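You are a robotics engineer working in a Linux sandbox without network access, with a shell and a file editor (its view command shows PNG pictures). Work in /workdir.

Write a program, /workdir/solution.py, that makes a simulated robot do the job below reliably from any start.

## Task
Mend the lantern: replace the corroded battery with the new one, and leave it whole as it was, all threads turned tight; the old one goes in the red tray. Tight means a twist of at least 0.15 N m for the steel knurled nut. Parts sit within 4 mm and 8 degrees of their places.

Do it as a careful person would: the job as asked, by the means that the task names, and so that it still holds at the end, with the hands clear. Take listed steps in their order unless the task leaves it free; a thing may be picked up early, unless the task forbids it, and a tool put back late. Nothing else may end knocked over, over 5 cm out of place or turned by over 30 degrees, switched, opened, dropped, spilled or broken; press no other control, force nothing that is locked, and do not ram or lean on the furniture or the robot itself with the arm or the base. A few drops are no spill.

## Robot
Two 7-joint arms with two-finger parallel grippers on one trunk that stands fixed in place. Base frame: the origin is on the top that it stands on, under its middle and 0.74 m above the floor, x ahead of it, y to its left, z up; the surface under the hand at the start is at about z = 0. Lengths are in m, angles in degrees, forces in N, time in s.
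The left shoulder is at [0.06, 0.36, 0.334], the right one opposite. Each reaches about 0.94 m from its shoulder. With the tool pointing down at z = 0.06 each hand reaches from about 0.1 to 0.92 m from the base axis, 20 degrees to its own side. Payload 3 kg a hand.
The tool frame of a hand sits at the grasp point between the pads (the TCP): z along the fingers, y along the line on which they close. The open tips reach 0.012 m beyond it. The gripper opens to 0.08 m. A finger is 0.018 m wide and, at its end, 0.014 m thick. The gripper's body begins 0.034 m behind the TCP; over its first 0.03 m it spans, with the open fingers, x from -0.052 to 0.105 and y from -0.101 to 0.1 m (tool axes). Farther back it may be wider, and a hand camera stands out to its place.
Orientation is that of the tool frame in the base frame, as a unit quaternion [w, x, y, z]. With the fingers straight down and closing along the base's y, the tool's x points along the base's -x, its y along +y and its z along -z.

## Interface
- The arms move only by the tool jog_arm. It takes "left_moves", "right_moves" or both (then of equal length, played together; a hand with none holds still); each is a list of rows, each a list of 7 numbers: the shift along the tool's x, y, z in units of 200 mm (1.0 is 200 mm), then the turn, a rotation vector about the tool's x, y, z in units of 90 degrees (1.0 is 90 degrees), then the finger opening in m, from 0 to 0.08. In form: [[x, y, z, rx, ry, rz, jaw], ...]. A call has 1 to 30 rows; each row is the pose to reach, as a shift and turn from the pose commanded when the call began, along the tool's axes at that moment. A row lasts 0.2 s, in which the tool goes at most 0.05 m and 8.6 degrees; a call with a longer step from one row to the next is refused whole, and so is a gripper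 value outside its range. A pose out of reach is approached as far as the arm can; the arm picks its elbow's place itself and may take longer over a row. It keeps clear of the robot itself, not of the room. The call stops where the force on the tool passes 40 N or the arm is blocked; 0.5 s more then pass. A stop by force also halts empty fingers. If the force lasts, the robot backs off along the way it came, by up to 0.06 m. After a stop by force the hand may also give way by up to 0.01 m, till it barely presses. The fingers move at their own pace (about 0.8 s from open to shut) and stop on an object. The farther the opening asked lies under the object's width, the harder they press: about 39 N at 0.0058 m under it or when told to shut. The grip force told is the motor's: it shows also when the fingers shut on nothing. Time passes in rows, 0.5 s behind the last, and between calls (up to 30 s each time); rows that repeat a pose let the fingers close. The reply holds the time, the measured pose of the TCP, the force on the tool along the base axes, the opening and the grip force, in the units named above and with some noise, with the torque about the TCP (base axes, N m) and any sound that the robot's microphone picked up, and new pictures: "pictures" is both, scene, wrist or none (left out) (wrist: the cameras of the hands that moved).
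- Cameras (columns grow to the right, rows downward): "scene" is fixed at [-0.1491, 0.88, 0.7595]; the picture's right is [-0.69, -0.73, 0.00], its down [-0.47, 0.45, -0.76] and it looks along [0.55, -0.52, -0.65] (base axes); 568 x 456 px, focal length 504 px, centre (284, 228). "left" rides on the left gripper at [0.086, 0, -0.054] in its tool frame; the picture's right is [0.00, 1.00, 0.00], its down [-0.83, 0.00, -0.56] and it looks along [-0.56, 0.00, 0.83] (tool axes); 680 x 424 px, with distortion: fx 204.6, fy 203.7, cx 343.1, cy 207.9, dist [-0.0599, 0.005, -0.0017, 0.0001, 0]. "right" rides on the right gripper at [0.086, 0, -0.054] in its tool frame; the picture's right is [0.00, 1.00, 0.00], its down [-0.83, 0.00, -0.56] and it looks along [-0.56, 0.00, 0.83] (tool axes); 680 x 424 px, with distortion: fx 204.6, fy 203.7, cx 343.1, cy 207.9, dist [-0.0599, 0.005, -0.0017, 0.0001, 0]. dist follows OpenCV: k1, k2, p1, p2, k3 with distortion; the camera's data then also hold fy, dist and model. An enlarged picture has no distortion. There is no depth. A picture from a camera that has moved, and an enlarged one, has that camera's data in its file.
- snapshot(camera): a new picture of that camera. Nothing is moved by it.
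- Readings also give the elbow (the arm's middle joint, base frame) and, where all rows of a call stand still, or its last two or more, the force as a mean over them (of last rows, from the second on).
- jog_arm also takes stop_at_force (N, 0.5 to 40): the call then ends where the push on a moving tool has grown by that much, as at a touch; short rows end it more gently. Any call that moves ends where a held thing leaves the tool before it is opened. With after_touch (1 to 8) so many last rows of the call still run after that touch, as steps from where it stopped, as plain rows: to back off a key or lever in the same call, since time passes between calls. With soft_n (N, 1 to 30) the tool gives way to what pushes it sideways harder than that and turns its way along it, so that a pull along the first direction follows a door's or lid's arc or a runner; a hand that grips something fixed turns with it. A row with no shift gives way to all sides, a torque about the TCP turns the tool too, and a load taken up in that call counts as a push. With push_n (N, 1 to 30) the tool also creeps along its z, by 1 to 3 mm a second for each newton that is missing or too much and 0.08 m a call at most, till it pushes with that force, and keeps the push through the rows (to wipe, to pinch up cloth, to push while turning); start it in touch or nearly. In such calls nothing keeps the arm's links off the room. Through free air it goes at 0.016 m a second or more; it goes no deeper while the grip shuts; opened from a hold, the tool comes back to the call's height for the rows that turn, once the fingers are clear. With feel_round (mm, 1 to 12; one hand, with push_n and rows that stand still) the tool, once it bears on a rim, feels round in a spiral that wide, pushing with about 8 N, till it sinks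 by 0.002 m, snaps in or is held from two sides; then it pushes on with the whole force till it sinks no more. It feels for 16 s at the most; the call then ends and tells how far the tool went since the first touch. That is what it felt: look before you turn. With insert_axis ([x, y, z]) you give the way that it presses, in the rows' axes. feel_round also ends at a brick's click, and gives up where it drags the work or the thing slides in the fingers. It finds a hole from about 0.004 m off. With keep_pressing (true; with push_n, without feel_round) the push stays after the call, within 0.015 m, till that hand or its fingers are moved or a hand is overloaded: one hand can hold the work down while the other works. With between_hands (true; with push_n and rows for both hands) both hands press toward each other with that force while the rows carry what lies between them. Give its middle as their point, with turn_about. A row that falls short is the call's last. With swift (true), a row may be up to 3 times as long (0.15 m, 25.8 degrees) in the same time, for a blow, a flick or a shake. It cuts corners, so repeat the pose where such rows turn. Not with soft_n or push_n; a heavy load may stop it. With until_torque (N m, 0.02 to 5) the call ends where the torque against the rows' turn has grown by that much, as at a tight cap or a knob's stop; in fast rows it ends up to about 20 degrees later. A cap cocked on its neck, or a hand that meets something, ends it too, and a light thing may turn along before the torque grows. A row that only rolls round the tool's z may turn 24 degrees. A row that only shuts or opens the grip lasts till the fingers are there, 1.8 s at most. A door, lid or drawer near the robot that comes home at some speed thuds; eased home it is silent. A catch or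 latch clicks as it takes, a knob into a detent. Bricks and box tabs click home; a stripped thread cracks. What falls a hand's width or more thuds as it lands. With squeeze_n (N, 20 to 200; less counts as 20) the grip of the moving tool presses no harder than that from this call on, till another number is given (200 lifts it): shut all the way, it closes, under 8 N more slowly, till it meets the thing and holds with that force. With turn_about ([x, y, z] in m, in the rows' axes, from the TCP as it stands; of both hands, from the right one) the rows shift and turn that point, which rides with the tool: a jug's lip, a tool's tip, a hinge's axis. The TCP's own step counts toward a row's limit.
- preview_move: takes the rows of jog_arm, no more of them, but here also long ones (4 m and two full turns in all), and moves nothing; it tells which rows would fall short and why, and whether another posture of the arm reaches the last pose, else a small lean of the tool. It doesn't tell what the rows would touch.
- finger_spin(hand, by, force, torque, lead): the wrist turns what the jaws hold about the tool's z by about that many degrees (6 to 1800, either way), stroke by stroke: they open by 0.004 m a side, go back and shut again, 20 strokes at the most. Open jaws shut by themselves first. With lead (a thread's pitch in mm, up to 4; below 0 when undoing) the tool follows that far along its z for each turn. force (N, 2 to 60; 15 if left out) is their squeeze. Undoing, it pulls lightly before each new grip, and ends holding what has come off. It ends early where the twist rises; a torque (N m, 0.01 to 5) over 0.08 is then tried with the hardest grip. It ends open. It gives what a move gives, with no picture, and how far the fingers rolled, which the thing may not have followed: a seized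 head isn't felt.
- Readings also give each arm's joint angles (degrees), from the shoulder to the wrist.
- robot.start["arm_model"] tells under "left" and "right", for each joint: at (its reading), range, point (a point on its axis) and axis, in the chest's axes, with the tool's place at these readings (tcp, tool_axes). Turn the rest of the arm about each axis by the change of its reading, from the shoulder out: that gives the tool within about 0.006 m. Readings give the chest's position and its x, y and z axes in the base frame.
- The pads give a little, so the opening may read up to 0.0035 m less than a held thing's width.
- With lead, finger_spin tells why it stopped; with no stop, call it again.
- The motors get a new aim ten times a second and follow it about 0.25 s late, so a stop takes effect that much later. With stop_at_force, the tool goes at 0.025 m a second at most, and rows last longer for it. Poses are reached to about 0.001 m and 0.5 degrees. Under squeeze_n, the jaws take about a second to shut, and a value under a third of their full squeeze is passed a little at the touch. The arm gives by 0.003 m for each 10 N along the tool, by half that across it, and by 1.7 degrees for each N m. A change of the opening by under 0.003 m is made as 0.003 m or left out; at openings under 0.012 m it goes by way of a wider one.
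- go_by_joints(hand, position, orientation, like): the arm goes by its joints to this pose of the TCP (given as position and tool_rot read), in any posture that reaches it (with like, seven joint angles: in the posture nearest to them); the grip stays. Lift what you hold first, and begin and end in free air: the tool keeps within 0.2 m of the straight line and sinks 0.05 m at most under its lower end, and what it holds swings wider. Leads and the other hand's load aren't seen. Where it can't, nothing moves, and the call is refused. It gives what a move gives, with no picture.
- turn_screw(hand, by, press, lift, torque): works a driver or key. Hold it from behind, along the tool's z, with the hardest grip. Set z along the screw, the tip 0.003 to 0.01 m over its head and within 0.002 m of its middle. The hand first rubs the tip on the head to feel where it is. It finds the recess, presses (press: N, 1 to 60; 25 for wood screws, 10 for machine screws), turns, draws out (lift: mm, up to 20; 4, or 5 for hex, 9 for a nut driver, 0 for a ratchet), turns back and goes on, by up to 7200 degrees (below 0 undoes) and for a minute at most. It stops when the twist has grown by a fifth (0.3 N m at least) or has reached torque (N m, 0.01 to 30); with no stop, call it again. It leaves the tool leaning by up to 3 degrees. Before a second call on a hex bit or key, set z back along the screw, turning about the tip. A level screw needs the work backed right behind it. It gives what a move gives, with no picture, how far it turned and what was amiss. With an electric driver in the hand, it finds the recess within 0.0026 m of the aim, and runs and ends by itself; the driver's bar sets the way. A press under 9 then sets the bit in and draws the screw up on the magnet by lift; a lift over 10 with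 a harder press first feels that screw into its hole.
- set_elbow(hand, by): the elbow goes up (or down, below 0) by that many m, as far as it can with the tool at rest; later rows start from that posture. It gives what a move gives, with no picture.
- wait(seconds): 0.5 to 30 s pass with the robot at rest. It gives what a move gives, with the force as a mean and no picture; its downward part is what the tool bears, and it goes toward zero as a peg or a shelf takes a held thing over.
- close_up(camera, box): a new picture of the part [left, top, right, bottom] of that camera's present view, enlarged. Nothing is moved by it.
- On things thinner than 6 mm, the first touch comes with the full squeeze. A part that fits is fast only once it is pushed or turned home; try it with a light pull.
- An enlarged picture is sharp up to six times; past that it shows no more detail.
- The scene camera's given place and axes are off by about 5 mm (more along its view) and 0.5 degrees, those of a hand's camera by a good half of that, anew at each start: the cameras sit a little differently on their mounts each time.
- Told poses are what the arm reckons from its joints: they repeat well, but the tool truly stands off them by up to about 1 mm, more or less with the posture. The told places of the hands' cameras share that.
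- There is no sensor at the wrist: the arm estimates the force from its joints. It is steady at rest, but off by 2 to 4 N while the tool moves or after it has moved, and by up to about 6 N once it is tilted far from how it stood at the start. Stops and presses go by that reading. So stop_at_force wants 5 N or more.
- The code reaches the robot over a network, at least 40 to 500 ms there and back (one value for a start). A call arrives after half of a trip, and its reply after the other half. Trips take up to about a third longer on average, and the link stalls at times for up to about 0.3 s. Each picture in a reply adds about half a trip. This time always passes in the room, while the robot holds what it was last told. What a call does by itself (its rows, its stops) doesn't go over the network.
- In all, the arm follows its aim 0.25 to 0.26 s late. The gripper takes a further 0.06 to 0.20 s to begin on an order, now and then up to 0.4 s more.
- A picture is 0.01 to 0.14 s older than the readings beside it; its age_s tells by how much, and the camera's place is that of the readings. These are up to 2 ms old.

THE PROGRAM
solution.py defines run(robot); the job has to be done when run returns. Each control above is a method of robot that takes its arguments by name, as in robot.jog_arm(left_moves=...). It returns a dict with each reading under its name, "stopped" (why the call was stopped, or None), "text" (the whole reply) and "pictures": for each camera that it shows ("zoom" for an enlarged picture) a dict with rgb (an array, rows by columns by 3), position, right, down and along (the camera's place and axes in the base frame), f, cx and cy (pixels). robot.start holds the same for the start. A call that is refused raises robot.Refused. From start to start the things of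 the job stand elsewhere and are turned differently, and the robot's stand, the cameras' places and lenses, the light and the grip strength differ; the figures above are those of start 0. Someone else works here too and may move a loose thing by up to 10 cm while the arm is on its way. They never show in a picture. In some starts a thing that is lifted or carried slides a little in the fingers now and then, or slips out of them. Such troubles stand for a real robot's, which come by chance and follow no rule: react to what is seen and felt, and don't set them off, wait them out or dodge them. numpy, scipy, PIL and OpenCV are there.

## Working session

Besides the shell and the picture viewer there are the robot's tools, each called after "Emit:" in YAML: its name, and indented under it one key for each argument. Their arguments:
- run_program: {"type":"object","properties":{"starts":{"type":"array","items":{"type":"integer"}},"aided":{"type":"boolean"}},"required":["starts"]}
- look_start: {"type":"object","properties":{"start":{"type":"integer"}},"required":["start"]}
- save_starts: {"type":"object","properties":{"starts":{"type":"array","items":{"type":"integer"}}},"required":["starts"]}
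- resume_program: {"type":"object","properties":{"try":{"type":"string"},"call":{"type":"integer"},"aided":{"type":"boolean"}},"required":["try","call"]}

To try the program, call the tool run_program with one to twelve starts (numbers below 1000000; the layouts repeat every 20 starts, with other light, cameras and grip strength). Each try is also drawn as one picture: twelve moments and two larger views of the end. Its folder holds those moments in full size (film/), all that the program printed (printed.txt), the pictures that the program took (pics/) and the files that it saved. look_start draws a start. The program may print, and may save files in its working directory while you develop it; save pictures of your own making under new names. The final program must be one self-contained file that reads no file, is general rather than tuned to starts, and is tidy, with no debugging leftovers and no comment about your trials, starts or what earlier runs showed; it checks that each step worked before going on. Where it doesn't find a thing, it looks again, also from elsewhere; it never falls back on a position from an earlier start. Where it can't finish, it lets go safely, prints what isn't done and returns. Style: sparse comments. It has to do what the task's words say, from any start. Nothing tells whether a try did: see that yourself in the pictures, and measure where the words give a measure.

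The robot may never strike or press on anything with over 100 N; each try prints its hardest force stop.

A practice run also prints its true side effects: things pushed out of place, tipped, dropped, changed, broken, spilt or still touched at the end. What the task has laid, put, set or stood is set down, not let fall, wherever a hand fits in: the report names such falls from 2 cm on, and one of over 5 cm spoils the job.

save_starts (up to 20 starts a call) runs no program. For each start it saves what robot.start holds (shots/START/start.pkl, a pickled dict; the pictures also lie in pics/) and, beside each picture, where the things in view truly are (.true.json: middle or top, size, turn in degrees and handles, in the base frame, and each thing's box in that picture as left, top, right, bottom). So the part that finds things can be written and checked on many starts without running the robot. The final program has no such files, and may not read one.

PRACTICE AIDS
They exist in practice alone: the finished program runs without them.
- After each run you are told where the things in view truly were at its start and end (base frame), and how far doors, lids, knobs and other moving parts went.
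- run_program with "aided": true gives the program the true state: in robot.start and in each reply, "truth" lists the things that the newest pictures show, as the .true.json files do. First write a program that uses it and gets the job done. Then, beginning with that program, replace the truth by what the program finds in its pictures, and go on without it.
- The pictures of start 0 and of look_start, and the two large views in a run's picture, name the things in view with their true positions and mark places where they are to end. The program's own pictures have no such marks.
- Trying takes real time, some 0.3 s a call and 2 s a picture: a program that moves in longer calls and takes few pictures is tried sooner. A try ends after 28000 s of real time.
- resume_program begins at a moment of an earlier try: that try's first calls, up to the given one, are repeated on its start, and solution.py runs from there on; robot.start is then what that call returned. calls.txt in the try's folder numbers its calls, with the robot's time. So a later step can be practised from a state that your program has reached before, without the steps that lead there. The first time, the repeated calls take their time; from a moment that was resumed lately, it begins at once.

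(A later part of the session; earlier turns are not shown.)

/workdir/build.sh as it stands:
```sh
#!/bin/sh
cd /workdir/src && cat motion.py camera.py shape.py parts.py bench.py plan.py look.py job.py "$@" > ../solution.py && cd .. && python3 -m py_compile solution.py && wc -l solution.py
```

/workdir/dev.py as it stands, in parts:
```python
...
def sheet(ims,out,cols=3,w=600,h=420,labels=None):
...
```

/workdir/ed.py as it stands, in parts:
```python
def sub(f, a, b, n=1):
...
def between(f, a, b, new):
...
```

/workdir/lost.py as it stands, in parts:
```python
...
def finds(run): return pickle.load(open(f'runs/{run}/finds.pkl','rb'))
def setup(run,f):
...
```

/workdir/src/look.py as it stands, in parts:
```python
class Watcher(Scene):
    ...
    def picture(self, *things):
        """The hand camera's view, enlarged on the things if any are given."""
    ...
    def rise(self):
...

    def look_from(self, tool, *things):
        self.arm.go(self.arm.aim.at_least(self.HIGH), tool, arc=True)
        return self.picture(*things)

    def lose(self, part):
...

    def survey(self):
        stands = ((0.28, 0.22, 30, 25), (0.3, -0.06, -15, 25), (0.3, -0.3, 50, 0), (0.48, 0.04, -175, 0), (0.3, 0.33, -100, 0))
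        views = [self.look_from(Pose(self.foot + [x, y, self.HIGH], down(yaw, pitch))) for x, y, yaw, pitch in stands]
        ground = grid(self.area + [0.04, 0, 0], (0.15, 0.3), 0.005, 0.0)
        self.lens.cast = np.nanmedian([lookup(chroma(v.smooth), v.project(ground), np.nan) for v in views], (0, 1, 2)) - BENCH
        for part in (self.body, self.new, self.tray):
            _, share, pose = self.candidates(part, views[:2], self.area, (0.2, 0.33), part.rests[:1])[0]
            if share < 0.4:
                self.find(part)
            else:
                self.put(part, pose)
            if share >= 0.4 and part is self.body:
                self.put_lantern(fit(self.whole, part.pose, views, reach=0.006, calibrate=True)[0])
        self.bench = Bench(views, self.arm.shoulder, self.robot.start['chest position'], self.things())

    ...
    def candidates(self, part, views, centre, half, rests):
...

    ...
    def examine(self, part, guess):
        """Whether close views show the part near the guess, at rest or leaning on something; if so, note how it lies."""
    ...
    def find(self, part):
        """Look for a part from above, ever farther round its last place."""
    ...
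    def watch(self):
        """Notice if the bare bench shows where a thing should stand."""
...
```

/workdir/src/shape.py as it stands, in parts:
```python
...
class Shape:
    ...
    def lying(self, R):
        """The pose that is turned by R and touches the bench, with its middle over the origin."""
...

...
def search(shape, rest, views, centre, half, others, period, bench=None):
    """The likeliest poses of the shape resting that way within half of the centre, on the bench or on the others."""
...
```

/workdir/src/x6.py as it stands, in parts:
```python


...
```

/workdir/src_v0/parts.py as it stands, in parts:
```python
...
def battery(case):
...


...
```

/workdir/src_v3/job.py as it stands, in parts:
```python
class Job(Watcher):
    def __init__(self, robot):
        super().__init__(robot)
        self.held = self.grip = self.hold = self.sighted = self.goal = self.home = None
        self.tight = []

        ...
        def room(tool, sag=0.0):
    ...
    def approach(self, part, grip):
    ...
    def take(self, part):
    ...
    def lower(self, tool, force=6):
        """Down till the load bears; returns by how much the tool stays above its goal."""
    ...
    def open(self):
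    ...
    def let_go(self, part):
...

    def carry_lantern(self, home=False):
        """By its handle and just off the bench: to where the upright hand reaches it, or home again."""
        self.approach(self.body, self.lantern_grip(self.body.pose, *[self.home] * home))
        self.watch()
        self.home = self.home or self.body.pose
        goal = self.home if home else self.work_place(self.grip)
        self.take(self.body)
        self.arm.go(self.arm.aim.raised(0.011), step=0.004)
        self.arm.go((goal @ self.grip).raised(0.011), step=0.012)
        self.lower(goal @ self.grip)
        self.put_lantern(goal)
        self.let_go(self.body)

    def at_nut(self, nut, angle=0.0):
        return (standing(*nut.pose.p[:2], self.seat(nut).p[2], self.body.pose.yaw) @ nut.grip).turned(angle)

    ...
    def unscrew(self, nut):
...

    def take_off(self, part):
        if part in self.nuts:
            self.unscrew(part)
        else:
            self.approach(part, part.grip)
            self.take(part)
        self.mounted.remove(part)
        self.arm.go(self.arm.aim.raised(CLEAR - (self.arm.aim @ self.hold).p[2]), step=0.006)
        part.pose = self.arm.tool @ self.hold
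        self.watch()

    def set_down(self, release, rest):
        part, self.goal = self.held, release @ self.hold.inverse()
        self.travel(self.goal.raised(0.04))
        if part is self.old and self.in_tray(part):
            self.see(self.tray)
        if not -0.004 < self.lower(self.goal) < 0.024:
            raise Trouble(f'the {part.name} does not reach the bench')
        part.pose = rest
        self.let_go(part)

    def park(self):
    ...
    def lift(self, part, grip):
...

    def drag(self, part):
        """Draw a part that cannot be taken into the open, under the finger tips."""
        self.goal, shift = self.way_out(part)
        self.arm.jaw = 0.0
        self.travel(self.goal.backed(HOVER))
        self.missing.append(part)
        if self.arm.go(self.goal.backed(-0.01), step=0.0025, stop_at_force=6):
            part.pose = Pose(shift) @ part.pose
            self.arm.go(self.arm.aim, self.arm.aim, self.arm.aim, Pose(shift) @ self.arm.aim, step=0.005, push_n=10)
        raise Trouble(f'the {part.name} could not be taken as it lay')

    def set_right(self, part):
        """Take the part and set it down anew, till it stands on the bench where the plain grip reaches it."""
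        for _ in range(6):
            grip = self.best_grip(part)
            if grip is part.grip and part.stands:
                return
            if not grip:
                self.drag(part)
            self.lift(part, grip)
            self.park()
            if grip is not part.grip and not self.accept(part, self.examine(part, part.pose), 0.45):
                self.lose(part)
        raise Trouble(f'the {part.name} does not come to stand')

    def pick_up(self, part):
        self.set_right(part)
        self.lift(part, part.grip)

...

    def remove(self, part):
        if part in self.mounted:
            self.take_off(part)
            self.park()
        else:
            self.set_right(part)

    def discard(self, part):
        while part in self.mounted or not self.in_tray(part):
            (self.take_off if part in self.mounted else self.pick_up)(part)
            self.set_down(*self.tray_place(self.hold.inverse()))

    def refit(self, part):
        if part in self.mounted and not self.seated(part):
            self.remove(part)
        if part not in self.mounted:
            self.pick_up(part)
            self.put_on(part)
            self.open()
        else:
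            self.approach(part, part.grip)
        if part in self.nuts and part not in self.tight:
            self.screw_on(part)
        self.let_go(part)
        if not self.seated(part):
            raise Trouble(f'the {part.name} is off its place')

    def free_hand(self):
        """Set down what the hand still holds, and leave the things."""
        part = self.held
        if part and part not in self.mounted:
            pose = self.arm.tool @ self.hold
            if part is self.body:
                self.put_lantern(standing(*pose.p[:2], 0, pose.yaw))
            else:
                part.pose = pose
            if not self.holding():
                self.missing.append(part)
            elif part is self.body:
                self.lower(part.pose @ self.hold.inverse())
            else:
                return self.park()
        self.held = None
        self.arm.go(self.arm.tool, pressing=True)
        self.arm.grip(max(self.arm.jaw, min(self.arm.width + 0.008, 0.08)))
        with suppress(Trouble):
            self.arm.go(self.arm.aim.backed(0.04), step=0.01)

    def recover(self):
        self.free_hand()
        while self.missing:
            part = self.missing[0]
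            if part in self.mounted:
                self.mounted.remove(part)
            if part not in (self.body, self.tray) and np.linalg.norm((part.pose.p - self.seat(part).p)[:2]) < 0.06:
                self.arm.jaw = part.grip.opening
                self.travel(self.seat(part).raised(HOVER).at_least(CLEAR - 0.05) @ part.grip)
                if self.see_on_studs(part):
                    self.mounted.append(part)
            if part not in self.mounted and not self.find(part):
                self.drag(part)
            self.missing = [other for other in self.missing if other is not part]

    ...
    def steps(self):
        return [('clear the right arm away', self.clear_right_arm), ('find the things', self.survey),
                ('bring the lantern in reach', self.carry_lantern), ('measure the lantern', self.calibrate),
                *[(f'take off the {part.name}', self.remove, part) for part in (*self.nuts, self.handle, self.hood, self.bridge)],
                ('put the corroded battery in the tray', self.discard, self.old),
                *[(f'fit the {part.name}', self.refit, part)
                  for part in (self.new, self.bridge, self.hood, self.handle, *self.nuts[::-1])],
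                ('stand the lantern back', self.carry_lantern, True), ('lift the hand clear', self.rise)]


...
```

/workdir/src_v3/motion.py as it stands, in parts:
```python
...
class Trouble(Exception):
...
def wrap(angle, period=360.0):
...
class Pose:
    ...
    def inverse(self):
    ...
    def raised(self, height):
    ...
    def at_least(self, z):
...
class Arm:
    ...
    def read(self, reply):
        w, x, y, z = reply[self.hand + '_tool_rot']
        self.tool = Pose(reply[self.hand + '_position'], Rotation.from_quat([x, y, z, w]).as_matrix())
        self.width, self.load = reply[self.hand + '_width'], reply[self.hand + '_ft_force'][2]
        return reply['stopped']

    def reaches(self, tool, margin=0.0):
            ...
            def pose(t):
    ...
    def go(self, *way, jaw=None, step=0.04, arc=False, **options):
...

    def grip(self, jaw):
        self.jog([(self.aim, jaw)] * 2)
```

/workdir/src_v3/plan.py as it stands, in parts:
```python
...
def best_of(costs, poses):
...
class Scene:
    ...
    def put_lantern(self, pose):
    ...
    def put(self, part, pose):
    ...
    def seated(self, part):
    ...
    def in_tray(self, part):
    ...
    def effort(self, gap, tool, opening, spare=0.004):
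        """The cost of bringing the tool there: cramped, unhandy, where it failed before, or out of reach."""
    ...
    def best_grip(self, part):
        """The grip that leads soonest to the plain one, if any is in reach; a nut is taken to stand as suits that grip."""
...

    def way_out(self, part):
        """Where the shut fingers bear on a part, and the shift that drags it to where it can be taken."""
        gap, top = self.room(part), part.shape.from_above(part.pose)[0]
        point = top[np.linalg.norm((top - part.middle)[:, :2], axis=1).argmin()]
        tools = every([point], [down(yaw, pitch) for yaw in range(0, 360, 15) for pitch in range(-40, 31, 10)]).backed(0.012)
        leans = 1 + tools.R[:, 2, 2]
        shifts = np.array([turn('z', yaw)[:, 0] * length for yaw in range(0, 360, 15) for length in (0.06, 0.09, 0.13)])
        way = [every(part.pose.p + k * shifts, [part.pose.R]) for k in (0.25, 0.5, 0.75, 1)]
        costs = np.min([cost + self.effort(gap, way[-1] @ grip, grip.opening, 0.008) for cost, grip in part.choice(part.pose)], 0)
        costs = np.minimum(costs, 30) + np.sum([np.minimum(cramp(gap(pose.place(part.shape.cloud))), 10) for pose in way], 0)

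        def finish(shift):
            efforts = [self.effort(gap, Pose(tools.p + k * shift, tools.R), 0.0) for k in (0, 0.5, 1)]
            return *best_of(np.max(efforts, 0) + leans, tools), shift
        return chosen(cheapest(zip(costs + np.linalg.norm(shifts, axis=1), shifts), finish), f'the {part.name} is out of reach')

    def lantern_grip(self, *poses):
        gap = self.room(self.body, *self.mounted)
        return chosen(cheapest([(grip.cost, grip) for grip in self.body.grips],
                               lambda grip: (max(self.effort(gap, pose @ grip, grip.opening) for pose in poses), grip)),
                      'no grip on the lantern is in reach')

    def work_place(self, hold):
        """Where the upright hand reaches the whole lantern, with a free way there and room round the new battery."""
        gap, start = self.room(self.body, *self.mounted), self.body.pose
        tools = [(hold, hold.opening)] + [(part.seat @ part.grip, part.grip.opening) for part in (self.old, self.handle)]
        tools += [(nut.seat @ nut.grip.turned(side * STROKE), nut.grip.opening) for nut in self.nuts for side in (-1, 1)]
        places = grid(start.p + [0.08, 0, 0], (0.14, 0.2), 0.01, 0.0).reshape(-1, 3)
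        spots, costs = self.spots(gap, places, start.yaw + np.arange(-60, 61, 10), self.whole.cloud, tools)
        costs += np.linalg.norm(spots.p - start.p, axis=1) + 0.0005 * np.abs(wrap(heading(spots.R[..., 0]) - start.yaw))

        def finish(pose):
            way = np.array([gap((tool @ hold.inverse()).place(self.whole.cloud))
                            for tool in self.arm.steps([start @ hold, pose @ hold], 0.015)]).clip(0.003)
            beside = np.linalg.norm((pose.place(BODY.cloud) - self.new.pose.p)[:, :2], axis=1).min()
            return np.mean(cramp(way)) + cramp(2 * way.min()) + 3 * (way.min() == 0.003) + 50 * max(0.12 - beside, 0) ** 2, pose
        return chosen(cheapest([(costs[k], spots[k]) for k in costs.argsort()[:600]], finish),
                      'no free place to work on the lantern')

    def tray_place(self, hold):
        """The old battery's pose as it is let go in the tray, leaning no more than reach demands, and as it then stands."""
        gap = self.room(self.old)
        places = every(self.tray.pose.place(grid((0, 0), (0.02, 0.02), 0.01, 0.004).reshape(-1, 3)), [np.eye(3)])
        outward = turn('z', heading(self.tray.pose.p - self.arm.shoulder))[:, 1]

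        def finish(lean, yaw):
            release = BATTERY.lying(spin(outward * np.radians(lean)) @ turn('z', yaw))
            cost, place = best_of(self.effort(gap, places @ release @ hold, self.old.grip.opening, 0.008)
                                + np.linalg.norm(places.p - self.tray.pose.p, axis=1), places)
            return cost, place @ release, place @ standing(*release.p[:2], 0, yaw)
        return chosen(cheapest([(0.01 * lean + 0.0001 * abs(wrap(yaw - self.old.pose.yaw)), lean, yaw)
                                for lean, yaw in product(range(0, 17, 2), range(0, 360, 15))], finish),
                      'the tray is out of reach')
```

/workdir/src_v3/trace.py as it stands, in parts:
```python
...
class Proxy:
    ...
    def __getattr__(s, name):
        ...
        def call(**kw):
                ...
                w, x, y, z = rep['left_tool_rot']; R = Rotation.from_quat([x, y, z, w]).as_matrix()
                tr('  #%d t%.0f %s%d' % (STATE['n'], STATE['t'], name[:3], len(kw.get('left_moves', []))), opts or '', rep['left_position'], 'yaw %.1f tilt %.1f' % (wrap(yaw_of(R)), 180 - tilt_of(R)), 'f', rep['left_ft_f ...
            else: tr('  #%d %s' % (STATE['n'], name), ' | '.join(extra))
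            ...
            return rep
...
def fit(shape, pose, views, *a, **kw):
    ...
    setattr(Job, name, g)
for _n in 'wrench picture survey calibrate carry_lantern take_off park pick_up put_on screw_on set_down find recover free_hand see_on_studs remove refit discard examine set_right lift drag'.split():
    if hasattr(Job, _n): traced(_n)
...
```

```bash
cd /workdir && cat > e3.py <<'EOF'
from ed import *
between('look.py', "            _, share, pose = self.candidates(part, views[:2]", "                self.put_lantern(fit(self.whole", '''            found = self.candidates(part, views[:2], self.area, (0.2, 0.33), part.rests[:1])
            if found and found[0][1] > 0.4:
                self.put(part, found[0][2])
            else:
                self.find(part)
            if part is self.body:
''')
# arm
sub('motion.py', "        self.width, self.load = reply[self.hand + '_width'], reply[self.hand + '_ft_force'][2]\n",
    "        self.width, self.load = reply[self.hand + '_width'], reply[self.hand + '_ft_force'][2]\n        self.joints = np.array(reply[self.hand + '_joint angles'])\n")
sub('motion.py', "    def grip(self, jaw):", '''    def unwind(self):
        """Back to the pose and posture of the start."""
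        position, orientation, like = (self.robot.start[f'{self.hand}_{key}'] for key in ('position', 'tool_rot', 'joint angles'))
        self.read(self.robot.go_by_joints(hand=self.hand, position=position, orientation=orientation, like=like))
        self.aim = self.tool

    def grip(self, jaw):''')
sub('look.py', '''        self.arm.go(self.arm.aim.at_least(self.HIGH), tool, arc=True)
        return self.picture(*things)''', '''        self.unwind()
        self.arm.go(self.arm.aim.at_least(self.HIGH), tool, arc=True)
        return self.picture(*things)''')
sub('look.py', "    def look_from(self", '''    def unwind(self):
        """The shoulder can wind itself up on the way, which swings the elbow out and cuts the reach."""
        if abs(self.arm.joints[2]) > 60:
            self.rise()
            self.arm.unwind()

    def look_from(self''')
# plan
between('plan.py', "    def way_out(self", "    def lantern_grip(", "")
sub('plan.py', '''    def work_place(self, hold):
        """Where the upright hand reaches the whole lantern, with a free way there and room round the new battery."""''',
'''    def work_place(self, hold, loose):
        """Where the upright hand reaches the whole lantern, with a free way there and room round a loose part."""''')
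sub('plan.py', "pose.place(BODY.cloud) - self.new.pose.p)", "pose.place(BODY.cloud) - loose.middle)")
sub('plan.py', "    def tray_place(self, hold):", "    def tray_place(self, part, hold, opening):")
sub('plan.py', "gap = self.room(self.old)", "gap = self.room(part)")
sub('plan.py', '''            cost, place = best_of(self.effort(gap, places @ release @ hold, self.old.grip.opening, 0.008)
                                + np''', '''            cost, place = best_of(self.effort(gap, places @ release @ hold, opening, 0.008)
                                  + np''')
sub('plan.py', "wrap(yaw - self.old.pose.yaw)", "wrap(yaw - part.pose.yaw)")
sub('plan.py', "release = BATTERY.lying(", "release = part.shape.lying(")
# job
sub('job.py', "self.sighted = self.goal = self.home = None\n        self.tight = []", "self.sighted = self.goal = None\n        self.tight, self.trail = [], []")
between('job.py', "    def carry_lantern(self", "    def at_nut(", '''    def carry_lantern(self, grip, way):
        """By its handle and just off the bench."""
        self.take(self.body)
        self.arm.go(self.arm.aim.raised(0.011), step=0.004)
        self.arm.go(*[(pose @ grip).raised(0.011) for pose in way], step=0.012)
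        self.lower(way[-1] @ grip)
        self.put_lantern(way[-1])
        self.let_go(self.body)

    def move_lantern(self, loose):
        self.approach(self.body, self.lantern_grip(self.body.pose))
        self.watch()
        self.trail.append(self.body.pose)
        self.carry_lantern([self.work_place(self.grip, loose)])

    def return_lantern(self):
        self.approach(self.body, self.lantern_grip(self.body.pose, *self.trail))
        self.carry_lantern(self.trail[::-1])

''')
sub('job.py', "def carry_lantern(self, grip, way):", "def carry_lantern(self, way):")
sub('job.py', "(pose @ grip).raised(0.011) for", "(pose @ self.grip).raised(0.011) for")
sub('job.py', "self.lower(way[-1] @ grip)", "self.lower(way[-1] @ self.grip)")
between('job.py', "    def take_off(self", "    def set_down(", '''    def take_off(self, part, choose_place):
        if part in self.nuts:
            self.unscrew(part)
        else:
            self.approach(part, part.grip)
            self.take(part)
        self.watch()
        place = choose_place(part, self.hold.inverse(), self.grip.opening)
        self.mounted.remove(part)
        self.arm.go(self.arm.aim.raised(CLEAR - (self.arm.aim @ self.hold).p[2]), step=0.006)
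        self.set_down(*place)

''')
between('job.py', "    def drag(self", "    def pick_up(", '''    def set_right(self, part):
        """Take the part and set it down anew, till it stands on the bench where the plain grip reaches it."""
        for _ in range(6):
            grip = self.best_grip(part)
            if grip is part.grip and part.stands:
                return
            if not grip:
                raise Trouble(f'the {part.name} is out of reach')
            self.lift(part, grip)
            self.park()
            if not self.examine(part, part.pose):
                self.lose(part)
        raise Trouble(f'the {part.name} does not come to stand')

''')
between('job.py', "    def remove(self", "    def refit(", '''    def remove(self, part):
        if part in self.mounted:
            self.take_off(part, self.parking)
        elif self.best_grip(part):
            self.set_right(part)

    def discard(self, part):
        if part in self.mounted:
            self.take_off(part, self.tray_place)
        while not self.in_tray(part):
            self.pick_up(part)
            self.set_down(*self.tray_place(part, self.hold.inverse(), self.grip.opening))

''')
sub('job.py', "    def free_hand(self):", '''    def refit_nut(self):
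        """A nut that lies out of reach comes last: by then the lantern can be lifted away from it."""
        loose = [nut for nut in self.nuts[::-1] if nut not in self.tight or not self.seated(nut)]
        handy = [nut for nut in loose if nut in self.mounted or self.best_grip(nut)]
        if self.tight and not handy:
            self.move_lantern(loose[0])
        self.refit((handy or loose)[0])

    def free_hand(self):''')
sub('job.py', '''            if part not in self.mounted and not self.find(part):
                self.drag(part)''', '''            if part not in self.mounted:
                self.find(part)''')
sub('job.py', "('bring the lantern in reach', self.carry_lantern)", "('bring the lantern in reach', self.move_lantern, self.new)")
sub('job.py', '''                *[(f'fit the {part.name}', self.refit, part)
                  for part in (self.new, self.bridge, self.hood, self.handle, *self.nuts[::-1])],
                ('stand the lantern back', self.carry_lantern, True)''', '''                *[(f'fit the {part.name}', self.refit, part) for part in (self.new, self.bridge, self.hood, self.handle)],
                *[('fit a nut', self.refit_nut)] * 2, ('stand the lantern back', self.return_lantern)''')
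sub('trace.py', "'w', rep['left_width'],", "'w', rep['left_width'], 'q', np.round(rep['left_joint angles'][:3]).astype(int),")
sub('trace.py', "calibrate carry_lantern", "calibrate unwind_ move_lantern return_lantern")
EOF
python3 e3.py; grep -n "def refit" -A32 src/job.py | head -60
```

```text
282:    def refit(self, part):
283-        if part in self.mounted and not self.seated(part):
284-            self.remove(part)
285-        if part not in self.mounted:
286-            self.pick_up(part)
287-            self.put_on(part)
288-            self.open()
289-        else:
290-            self.approach(part, part.grip)
291-        if part in self.nuts and part not in self.tight:
292-            self.screw_on(part)
293-        self.let_go(part)
294-        if not self.seated(part):
295-            raise Trouble(f'the {part.name} is off its place')
296-
297:    def refit_nut(self):
298-        """A nut that lies out of reach comes last: by then the lantern can be lifted away from it."""
299-        loose = [nut for nut in self.nuts[::-1] if nut not in self.tight or not self.seated(nut)]
300-        handy = [nut for nut in loose if nut in self.mounted or self.best_grip(nut)]
301-        if self.tight and not handy:
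302-            self.move_lantern(loose[0])
303-        self.refit((handy or loose)[0])
304-
305-    def free_hand(self):
306-        """Set down what the hand still holds, and leave the things."""
307-        part = self.held
308-        if part and part not in self.mounted:
309-            pose = self.arm.tool @ self.hold
310-            if part is self.body:
311-                self.put_lantern(standing(*pose.p[:2], 0, pose.yaw))
312-            else:
313-                part.pose = pose
314-            if not self.holding():
315-                self.missing.append(part)
316-            elif part is self.body:
317-                self.lower(part.pose @ self.hold.inverse())
318-            else:
319-                return self.park()
320-        self.held = None
321-        self.arm.go(self.arm.tool, pressing=True)
322-        self.arm.grip(max(self.arm.jaw, min(self.arm.width + 0.008, 0.08)))
323-        with suppress(Trouble):
324-            self.arm.go(self.arm.aim.backed(0.04), step=0.01)
325-
326-    def recover(self):
327-        self.free_hand()
328-        while self.missing:
329-            part = self.missing[0]
```

```bash
cd /workdir && cat > e4.py <<'EOF'
from ed import *
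between('job.py', "    def refit_nut(self", "    def free_hand(", '''    def refit_nuts(self):
        """A nut that lies out of reach comes last: by then the lantern can be lifted away from it."""
        while loose := [nut for nut in self.nuts[::-1] if nut not in self.tight]:
            handy = [nut for nut in loose if nut in self.mounted or self.best_grip(nut)]
            if self.tight and not handy:
                self.move_lantern(loose[0])
            self.refit((handy or loose)[0])

''')
sub('job.py', "*[('fit a nut', self.refit_nut)] * 2,", "('fit and tighten the nuts', self.refit_nuts),")
sub('job.py', "        if part in self.nuts and part not in self.tight:\n", "        if part in self.nuts:\n")
sub('trace.py', "calibrate unwind_ move", "calibrate move")
EOF
python3 e4.py && ./build.sh trace.py x6.py && python3 -m pyflakes solution.py 2>/dev/null | head; cat story.sh tn.sh
```

```text
1595 solution.py
#!/bin/sh
# story.sh run_start : one line per drop
awk '/^  #/{n=substr($1,2)} /^DROP/{printf "\n#%s %s %s", n, substr($2,1,6), substr($0,index($0,"["))} /^    cands/&&/half 0.025/{match($0,/\[[^[]*\[[^]]*\]/); x=substr($0,RSTART+1,RLENGTH-1); gsub(/ +/," ",x); printf " {%s}", x} /^DRAG/{printf " DRAG"} /^    grip [1-9]/{printf " G"} /fit .* see_on_studs/{printf " studs%s",$NF} /^!! Trouble/&&!/slip$/&&!/as it lay/{printf " !%s(%s)", n, substr($0,12,34)} /leant/{printf " LEANT"} END{print ""}' /workdir/runs/$1/trace.txt | cut -c1-${2:-330}
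#!/bin/sh
# tn.sh run_start from to [width]
grep -v "T \(leaflet\|red bolt\|long\|blue\)" /workdir/runs/$1/trace.txt | awk -v a="$2" -v b="$3" '$1 ~ /^#[0-9]+$/ {n=substr($1,2)+0} n>=a && n<=b' | sed "s/stopped in row \([0-9]*\) (left hand): //; s/{'stop_at_force': \([0-9]*\)}/sf\1/; s/ tz [-0-9.]*//; s/the force on the tool changed/touch/" | cut -c1-${4:-170}
```

Emit:
run_program:
  starts: [132,133,135,137]
  aided: true

```text
start 132: the program ran to its end; ended at 1084 s after 458 calls; force stops 1, the hardest at 40 N; side effects: none; picture: runs/027_start132/film.png
truly, at the start (base frame, m): orange lantern middle [0.299, 0.413, 0.074], turned -79.0 degrees; new battery middle [0.331, 0.223, 0.053], turned -84.0 degrees; lantern hood middle [0.321, 0.417, 0.101], turned -79.0 degrees; lantern handle middle [0.321, 0.417, 0.147], turned -79.0 degrees; steel knurled nut middle [0.313, 0.459, 0.138], turned -79.0 degrees; steel knurled nut middle [0.329, 0.375, 0.138], turned -79.0 degrees; scrap tray top [0.295, 0.578, 0.004], turned -67.0 degrees; leaflet middle [0.582, -0.12, 0.133], turned -90.0 degrees; long valve cover middle [0.398, 0.03, 0.007], turned -90.0 degrees; leaflet middle [0.549, 0.467, 0.133], turned -91.0 degrees; refilled battery middle [0.298, -0.12, 0.058], turned -90.0 degrees; red tray middle [0.295, 0.578, 0.015], turned -67.0 degrees; rubber valve cap middle [0.283, 0.002, 0.006], turned -90.0 degrees; rubber valve cap middle [0.283, 0.048, 0.006], turned -90.0 degrees; rubber valve cap middle [0.283, 0.094, 0.006], turned -90.0 degrees; red bolt carton middle [0.408, 0.284, 0.01], turned -98.0 degrees
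truly, at the end (base frame, m): 
truly, parts that move: flat brown box inner wall turns from 90 (shut) to 0 (open) degrees: 0 at the start, 0 to 0 on the way, 0 at the end; flat brown box right front ear turns from 90 (shut) to 0 (open) degrees: -0 at the start, -0 to -0 on the way, -0 at the end; flat brown box wall top turns from 90 (shut) to 0 (open) degrees: -0 at the start, -0 to -0 on the way, -0 at the end; flat brown box front wall turns from 90 (shut) to 0 (open) degrees: -0 at the start, -0 to -0 on the way, -0 at the end; flat brown box right side turns from 90 (shut) to 0 (open) degrees: -0 at the start, -0 to -0 on the way, -0 at the end; flat brown box left front ear turns from 90 (shut) to 0 (open) degrees: -0 at the start, -0 to -0 on the way, -0 at the end
Stopped: the contact bridge is out of reach. Not done: fit the contact bridge; fit the hood; fit the handle; fit and tighten the nuts; stand the lantern back; lift the hand clear
t=1084 calls=458

start 133: the program ran to its end; ended at 726 s after 316 calls; force stops 0; side effects: none; picture: runs/027_start133/film.png
truly, at the start (base frame, m): orange lantern middle [0.286, 0.422, 0.074], turned -92.0 degrees; new battery middle [0.234, 0.224, 0.053], turned -85.0 degrees; lantern hood middle [0.309, 0.422, 0.101], turned -92.0 degrees; lantern handle middle [0.309, 0.422, 0.147], turned -92.0 degrees; steel knurled nut middle [0.31, 0.465, 0.138], turned -92.0 degrees; steel knurled nut middle [0.307, 0.379, 0.138], turned -92.0 degrees; scrap tray top [0.151, 0.612, 0.004], turned -69.0 degrees; leaflet middle [0.582, -0.12, 0.133], turned -90.0 degrees; long valve cover middle [0.398, 0.03, 0.007], turned -90.0 degrees; refilled battery middle [0.298, -0.12, 0.058],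 turned -90.0 degrees; rubber valve cap middle [0.283, 0.048, 0.006], turned -90.0 degrees; rubber valve cap middle [0.283, 0.002, 0.006], turned -90.0 degrees; rubber valve cap middle [0.283, 0.094, 0.006], turned -90.0 degrees; leaflet middle [0.583, 0.347, 0.133], turned -90.0 degrees
truly, at the end (base frame, m): orange lantern middle [0.336, 0.408, 0.074], turned -65.0 degrees; new battery middle [0.494, 0.555, 0.024], turned -7.0 degrees; contact bridge middle [0.425, 0.416, 0.01], turned -65.0 degrees; lantern hood middle [0.345, 0.186, 0.024], turned 160.0 degrees; lantern handle middle [0.427, 0.595, 0.022], turned -89.0 degrees; steel knurled nut middle [0.36, 0.62, 0.007], turned 173.0 degrees; steel knurled nut middle [0.292, 0.616, 0.007], turned 17.0 degrees; corroded battery middle [0.167, 0.627, 0.057], turned -77.0 degrees; plate pack middle [0.371, -0.416, 0.06], turned -90.0 degrees; plate pack middle [0.371, -0.478, 0.06], turned -90.0 degrees; plate pack middle [0.265, -0.416, 0.06], turned -90.0 degrees; plate pack middle [0.265, -0.478, 0.06], turned -90.0 degrees; drying board middle [0.318, -0.478, 0.01], turned -90.0 degrees
truly, parts that move: flat brown box inner wall turns from 90 (shut) to 0 (open) degrees: 0 at the start, 0 to 0 on the way, 0 at the end; flat brown box right front ear turns from 90 (shut) to 0 (open) degrees: -0 at the start, -0 to -0 on the way, -0 at the end; flat brown box wall top turns from 90 (shut) to 0 (open) degrees: -0 at the start, -0 to -0 on the way, -0 at the end; flat brown box front wall turns from 90 (shut) to 0 (open) degrees: -0 at the start, -0 to -0 on the way, -0 at the end; flat brown box right side turns from 90 (shut) to 0 (open) degrees: -0 at the start, -0 to -0 on the way, -0 at the end
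Stopped: the new battery is out of reach. Not done: fit the new battery; fit the contact bridge; fit the hood; fit the handle; fit and tighten the nuts; stand the lantern back; lift the hand clear
t=726 calls=316

start 135: the program ran to its end; ended at 583 s after 268 calls; force stops 0; side effects: ln old was dropped, not set down; picture: runs/027_start135/film.png
truly, at the start (base frame, m): orange lantern middle [0.23, 0.386, 0.074], turned -63.0 degrees; new battery middle [0.21, 0.269, 0.053], turned -87.0 degrees; lantern hood middle [0.251, 0.396, 0.101], turned -63.0 degrees; lantern handle middle [0.251, 0.396, 0.147], turned -63.0 degrees; steel knurled nut middle [0.231, 0.435, 0.138], turned -63.0 degrees; steel knurled nut middle [0.27, 0.358, 0.138], turned -63.0 degrees; scrap tray top [0.302, 0.586, 0.004], turned -119.0 degrees; leaflet middle [0.582, -0.12, 0.133], turned -90.0 degrees; long valve cover middle [0.398, 0.03, 0.007], turned -90.0 degrees; rubber valve cap middle [0.283, 0.094, 0.006], turned -90.0 degrees; red bolt carton middle [0.408, 0.284, 0.01], turned -98.0 degrees; rubber valve cap middle [0.283, 0.048, 0.006], turned -90.0 degrees; flat brown box left front ear middle [0.078, 0.821, 0.002], turned to -0.0 degrees (shut 90.0, open 0.0); rubber valve cap middle [0.283, 0.002, 0.006], turned -90.0 degrees; refilled battery middle [0.298, -0.12, 0.058], turned -90.0 degrees; flat brown box inner wall middle [0.183, 0.77, 0.002], turned to 0.0 degrees (shut 90.0, open 0.0)
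truly, at the end (base frame, m): orange lantern middle [0.361, 0.406, 0.074], turned -62.0 degrees; new battery middle [0.21, 0.269, 0.053], turned -87.0 degrees; contact bridge middle [0.33, 0.141, 0.006], turned 0.0 degrees; lantern hood middle [0.45, 0.17, 0.024], turned -100.0 degrees; lantern handle middle [0.42, 0.696, 0.022], turned 0.0 degrees; steel knurled nut middle [0.375, 0.2, 0.007], turned 117.0 degrees; steel knurled nut middle [0.47, 0.379, 0.011], turned -158.0 degrees; corroded battery middle [0.251, 0.464, 0.024], turned -63.0 degrees; scrap tray top [0.302, 0.586, 0.004], turned -119.0 degrees; plate pack middle [0.371, -0.416, 0.06], turned -90.0 degrees; plate pack middle [0.371, -0.478, 0.06], turned -90.0 degrees; plate pack middle [0.265, -0.416, 0.06], turned -90.0 degrees; plate pack middle [0.265, -0.478, 0.06], turned -90.0 degrees; drying board middle [0.318, -0.478, 0.01], turned -90.0 degrees
truly, parts that move: flat brown box left front ear turns from 90 (shut) to 0 (open) degrees: -0 at the start, -0 to -0 on the way, -0 at the end; flat brown box inner wall turns from 90 (shut) to 0 (open) degrees: 0 at the start, 0 to 0 on the way, 0 at the end; flat brown box wall top turns from 90 (shut) to 0 (open) degrees: -0 at the start, -0 to -0 on the way, -0 at the end; flat brown box front wall turns from 90 (shut) to 0 (open) degrees: -0 at the start, -0 to -0 on the way, -0 at the end; flat brown box right front ear turns from 90 (shut) to 0 (open) degrees: -0 at the start, -0 to -0 on the way, -0 at the end; flat brown box right side turns from 90 (shut) to 0 (open) degrees: -0 at the start, -0 to -0 on the way, -0 at the end
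Stopped: the corroded battery is out of reach. Not done: put the corroded battery in the tray; fit the new battery; fit the contact bridge; fit the hood; fit the handle; fit and tighten the nuts; stand the lantern back; lift the hand clear
t=583 calls=268

start 137: the program ran to its end; ended at 1193 s after 502 calls; force stops 0; side effects: none; picture: runs/027_start137/film.png
truly, at the start (base frame, m): orange lantern middle [0.241, 0.414, 0.074], turned -98.0 degrees; new battery middle [0.216, 0.307, 0.053], turned -78.0 degrees; lantern hood middle [0.264, 0.411, 0.101], turned -98.0 degrees; lantern handle middle [0.264, 0.411, 0.147], turned -98.0 degrees; steel knurled nut middle [0.27, 0.454, 0.138], turned -98.0 degrees; steel knurled nut middle [0.258, 0.369, 0.138], turned -98.0 degrees; scrap tray top [0.247, 0.627, 0.004], turned -61.0 degrees; leaflet middle [0.582, -0.12, 0.133], turned -90.0 degrees; long valve cover middle [0.398, 0.03, 0.007], turned -90.0 degrees; leaflet middle [0.567, 0.328, 0.133], turned -96.0 degrees; red bolt carton middle [0.408, 0.284, 0.01], turned -98.0 degrees; rubber valve cap middle [0.283, 0.048, 0.006], turned -90.0 degrees; rubber valve cap middle [0.283, 0.094, 0.006], turned -90.0 degrees; refilled battery middle [0.298, -0.12, 0.058], turned -90.0 degrees; rubber valve cap middle [0.283, 0.002, 0.006], turned -90.0 degrees; red tray middle [0.247, 0.627, 0.015], turned -61.0 degrees
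truly, at the end (base frame, m): orange lantern middle [0.332, 0.428, 0.074], turned -79.0 degrees; new battery middle [0.527, 0.498, 0.048], turned -13.0 degrees; contact bridge middle [0.325, 0.493, 0.006], turned -155.0 degrees; lantern hood middle [0.331, 0.185, 0.024], turned -120.0 degrees; lantern handle middle [0.404, 0.666, 0.022], turned -120.0 degrees; steel knurled nut middle [0.464, 0.605, 0.007], turned 162.0 degrees; steel knurled nut middle [0.438, 0.516, 0.007], turned -8.0 degrees; corroded battery middle [0.246, 0.626, 0.057], turned 45.0 degrees; scrap tray top [0.247, 0.627, 0.004], turned -61.0 degrees; plate pack middle [0.371, -0.416, 0.06], turned -90.0 degrees; plate pack middle [0.371, -0.478, 0.06], turned -90.0 degrees; plate pack middle [0.265, -0.416, 0.06], turned -90.0 degrees; plate pack middle [0.265, -0.478, 0.06], turned -90.0 degrees; drying board middle [0.318, -0.478, 0.01], turned -90.0 degrees
truly, parts that move: flat brown box inner wall turns from 90 (shut) to 0 (open) degrees: 0 at the start, 0 to 0 on the way, 0 at the end; flat brown box right front ear turns from 90 (shut) to 0 (open) degrees: -0 at the start, -0 to -0 on the way, -0 at the end; flat brown box wall top turns from 90 (shut) to 0 (open) degrees: -0 at the start, -0 to -0 on the way, -0 at the end; flat brown box front wall turns from 90 (shut) to 0 (open) degrees: -0 at the start, -0 to -0 on the way, -0 at the end; flat brown box right side turns from 90 (shut) to 0 (open) degrees: -0 at the start, -0 to -0 on the way, -0 at the end
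Stopped: the new battery is out of reach. Not done: fit the new battery; fit the contact bridge; fit the hood; fit the handle; fit and tighten the nuts; stand the lantern back; lift the hand clear
t=1192 calls=502
```

```bash
cd /workdir && for s in 132 133 135 137; do echo == $s; ./story.sh 027_start$s 260; done; cat > t4.py <<'EOF'
from lost import *
ims=[];L=[]
for s in (132,133,135,137):
    run=f'027_start{s}'; f=finds(run)[-1]; job,part,V=setup(run,f)
    fs=[g for g in finds(run) if g['half'][0]>0.1][-1]; _,_,W=setup(run,fs)
    ims+= [W[0].rgb.astype(np.uint8),V[2].rgb.astype(np.uint8)]; L+=[run,part.name]
sheet(ims,'v/m.png',4,450,290,L)
EOF
python3 t4.py; for s in 132 133 135 137; do grep -o "q \[[^]]*\]" runs/027_start$s/trace.txt | tr -d 'q[]' | awk '{a=$1<0?-$1:$1; c=$3<0?-$3:$3; if(a>A)A=a; if(c>C)C=c; if(c>60)n++; if(c>40)m++} END{print A,C,n,m,NR}'; grep -c "go_" runs/027_start$s/calls.txt; done
```

```text
== 132

#90 nut [0.2653 0.6076 0.175 ] {0.64 0.73 r0 [256 615 11]}
#162 nut [0.4123 0.3158 0.175 ] {0.16 0.38 r0 [423 290 7]}
#216 contac [0.183  0.6631 0.175 ] {0.79 0.86 r3 [191 629 6]} G {0.61 0.85 r0 [344 214 52]}
#278 new [0.3444 0.2137 0.0976] {0.65 0.89 r0 [346 213 52]}
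#304 new [0.3457 0.2129 0.0974] {0.11 0.23 r2 [397 54 23]} {0.12 0.21 r1 [406 255 23]} G !343(the new battery is not where it wa) {0.11 0.21 r2 [397 52 23]} {0.17 0.34 r1 [403 270 23]} G !379(the arm fell short) !382(the arm fell short) !385(the new battery st
== 133

#150 nut [0.2999 0.6051 0.195 ] {0.81 0.92 r0 [291 616 7]}
#204 contac [0.3719 0.4205 0.175 ] studs0.40 {0.75 0.93 r2 [424 417 10]} G {0.63 0.89 r0 [344 531 52]}
#269 new [0.3834 0.3913 0.175 ] studs0.31 {0.42 0.84 r2 [494 556 23]} !289(the new battery is out of reach) !292(the new battery is out of reach) !295(the new battery is out of reach) !298(the new battery is out of reach) !301(the new battery is out of reach) 
== 135

#152 nut [0.402  0.3785 0.175 ] studs0.24 {0.50 0.70 r1 [470 379 11]}
#223 corrod [0.3468 0.5235 0.175 ] {0.27 0.68 r2 [251 464 23]} !241(the corroded battery is out of rea) !244(the corroded battery is out of rea) !247(the corroded battery is out of rea) !250(the corroded battery is out of rea) !253(the corroded battery is out 
== 137

#150 nut [0.4085 0.5307 0.195 ] {0.59 0.68 r2 [439 516 7]} !190(stopped in row 10 (left hand): the) studs0.87
#204 hood [0.3695 0.4406 0.175 ] studs0.29 {0.11 0.19 r2 [375 394 107]}
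#233 hood [0.3815 0.3953 0.1807] {0.16 0.28 r2 [380 403 107]} {0.87 0.99 r0 [331 185 23]}
#281 contac [0.3874 0.5111 0.175 ] {0.72 0.98 r3 [328 503 6]}
#307 corrod [0.3584 0.4758 0.175 ] {0.24 0.48 r1 [360 571 23]} G {0.39 0.90 r0 [225 170 52]} G {0.33 0.90 r0 [404 560 52]} G {0.48 0.91 r0 [405 575 52]}
#409 new [0.4044 0.5745 0.0973] {0.49 0.93 r0 [403 575 52]} !436(stopped in row 4 (left hand): the ) {0.49 0.93 r0 [404 575 52]}
#461 new [0.393  0.4241 0.175 ] studs0.27 {0.08 0.19 r1 [490 506 23]} !481(the new battery is out of reach) !484(the new battery is out of reach) !487(the new battery is out of reach) !490(the new battery is out of reach) !493(the new battery is out of reach) 
120 138 62 121 337
3
140 103 15 42 230
1
161 135 37 133 197
1
159 115 59 110 360
2
```

View /workdir/v/m.png

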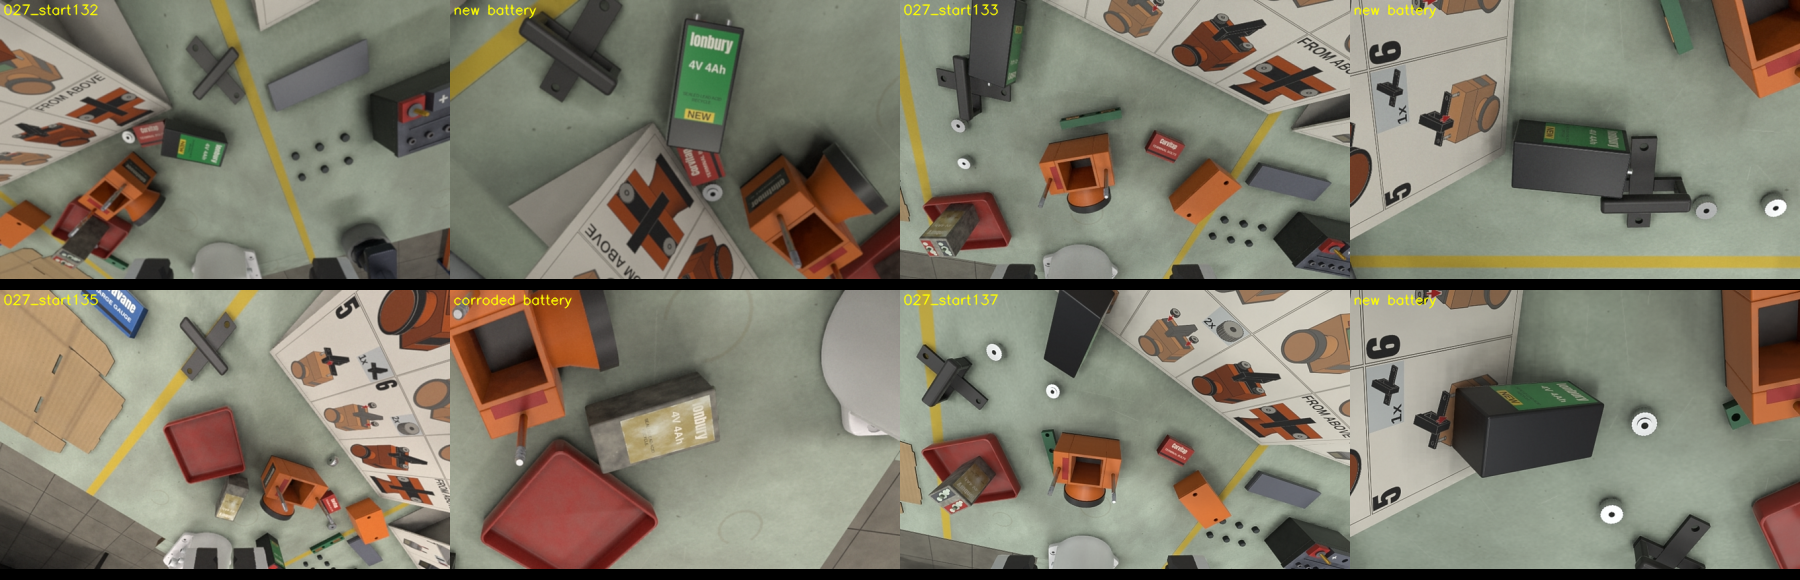

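```bash
cd /workdir && cat > t5.py <<'EOF'
import re,sys,numpy as np
from scipy.spatial.transform import Rotation as Ro
for run in sys.argv[1:]:
    out=[];last=''
    for l in open(f'runs/{run}/trace.txt'):
        if l[0].isupper(): last=l.split()[0][:6]
        m=re.search(r'#(\d+) .*?\[([-\d., e]+)\] yaw (\S+) tilt (\S+).* q \[([^\]]*)\]',l)
        if not m: continue
        p=np.array(eval('['+m[2]+']')); q=np.array(m[5].split(),float)
        R=Ro.from_euler('ZYZ',[-q[0],q[1],-q[2]],degrees=True).as_matrix()
        e=R@[0.0825,0,0.316]; b=np.arctan2(p[1]-0.36,p[0]-0.06)
        out.append((int(m[1]),last,q,e@[-np.sin(b),np.cos(b),0],e[2],float(m[4]),p))
    print(run,' '.join(f"{o[0]}{o[1][:4]}:{o[2][0]:.0f},{o[2][1]:.0f},{o[2][2]:.0f}|{o[3]*100:.0f}" for k,o in enumerate(out) if k==0 or o[1]!=out[k-1][1])[:2600])
    print('lateral cm pct',np.percentile([abs(o[3])*100 for o in out if o[5]<5],[50,90,99,100]).round())
EOF
python3 t5.py 027_start135 027_start133
```

```text
027_start135 1:-87,-25,-1|0 2SURV:-74,-22,35|-7 14MOVE:-60,-40,47|-16 27CALI:-31,-36,22|-7 39TAKE:-53,-37,42|-13 44WREN:-50,-21,40|-7 93SET_:-28,-40,60|-18 99TAKE:-48,-35,50|-14 104WREN:-48,-19,52|-8 153DROP:-45,-33,54|-14 155FREE:-45,-33,54|-14 161FIND:-26,-27,24|-6 167EXAM:-25,-13,20|-2 174TAKE:-57,-44,52|-18 182SET_:-136,-13,93|-7 188TAKE:-61,-37,61|-17 196SET_:-50,-34,77|-18 202TAKE:-58,-41,54|-17 210SET_:-29,-62,75|-28 216TAKE:-49,-32,47|-12 224DROP:-62,-39,27|-10 226FREE:-62,-39,27|-10 229FIND:-50,-26,12|-3 235EXAM:-43,-48,11|-5 242FREE:-80,-82,51|-31
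lateral cm pct [12. 28. 31. 31.]
027_start133 1:-31,-35,-2|1 2SURV:-38,-17,1|-0 12MOVE:-30,-24,21|-5 25CALI:-3,-37,-10|3 37TAKE:-26,-29,8|-2 42WREN:-19,-17,0|0 91SET_:-40,-10,-1|0 97TAKE:-15,-30,13|-4 102WREN:-10,-17,8|-1 151DROP:-25,-26,-24|6 153FREE:-25,-26,-23|5 156FIND:-26,-25,-20|5 162EXAM:-38,-24,-10|2 169TAKE:-49,-41,43|-14 177SET_:-74,-11,44|-4 183TAKE:-40,-28,36|-9 191SET_:4,-31,31|-8 197TAKE:-43,-29,39|-10 205DROP:-45,-30,34|-9 207FREE:-45,-30,34|-9 213FIND:-31,-28,12|-3 219EXAM:-42,-24,30|-7 226TAKE:-61,-36,61|-16 234SET_:-86,-41,18|-7 241LIFT:-11,-64,75|-27 248SET_:-110,-45,58|-20 254EXAM:-115,-44,54|-19 262LIFT:-62,-21,37|-7 270DROP:-14,-38,10|-4 272FREE:-14,-38,10|-4 278FIND:6,-27,-12|3 284EXAM:-23,-5,2|-0 290FREE:-56,-25,41|-9
lateral cm pct [ 3. 12. 22. 30.]
```

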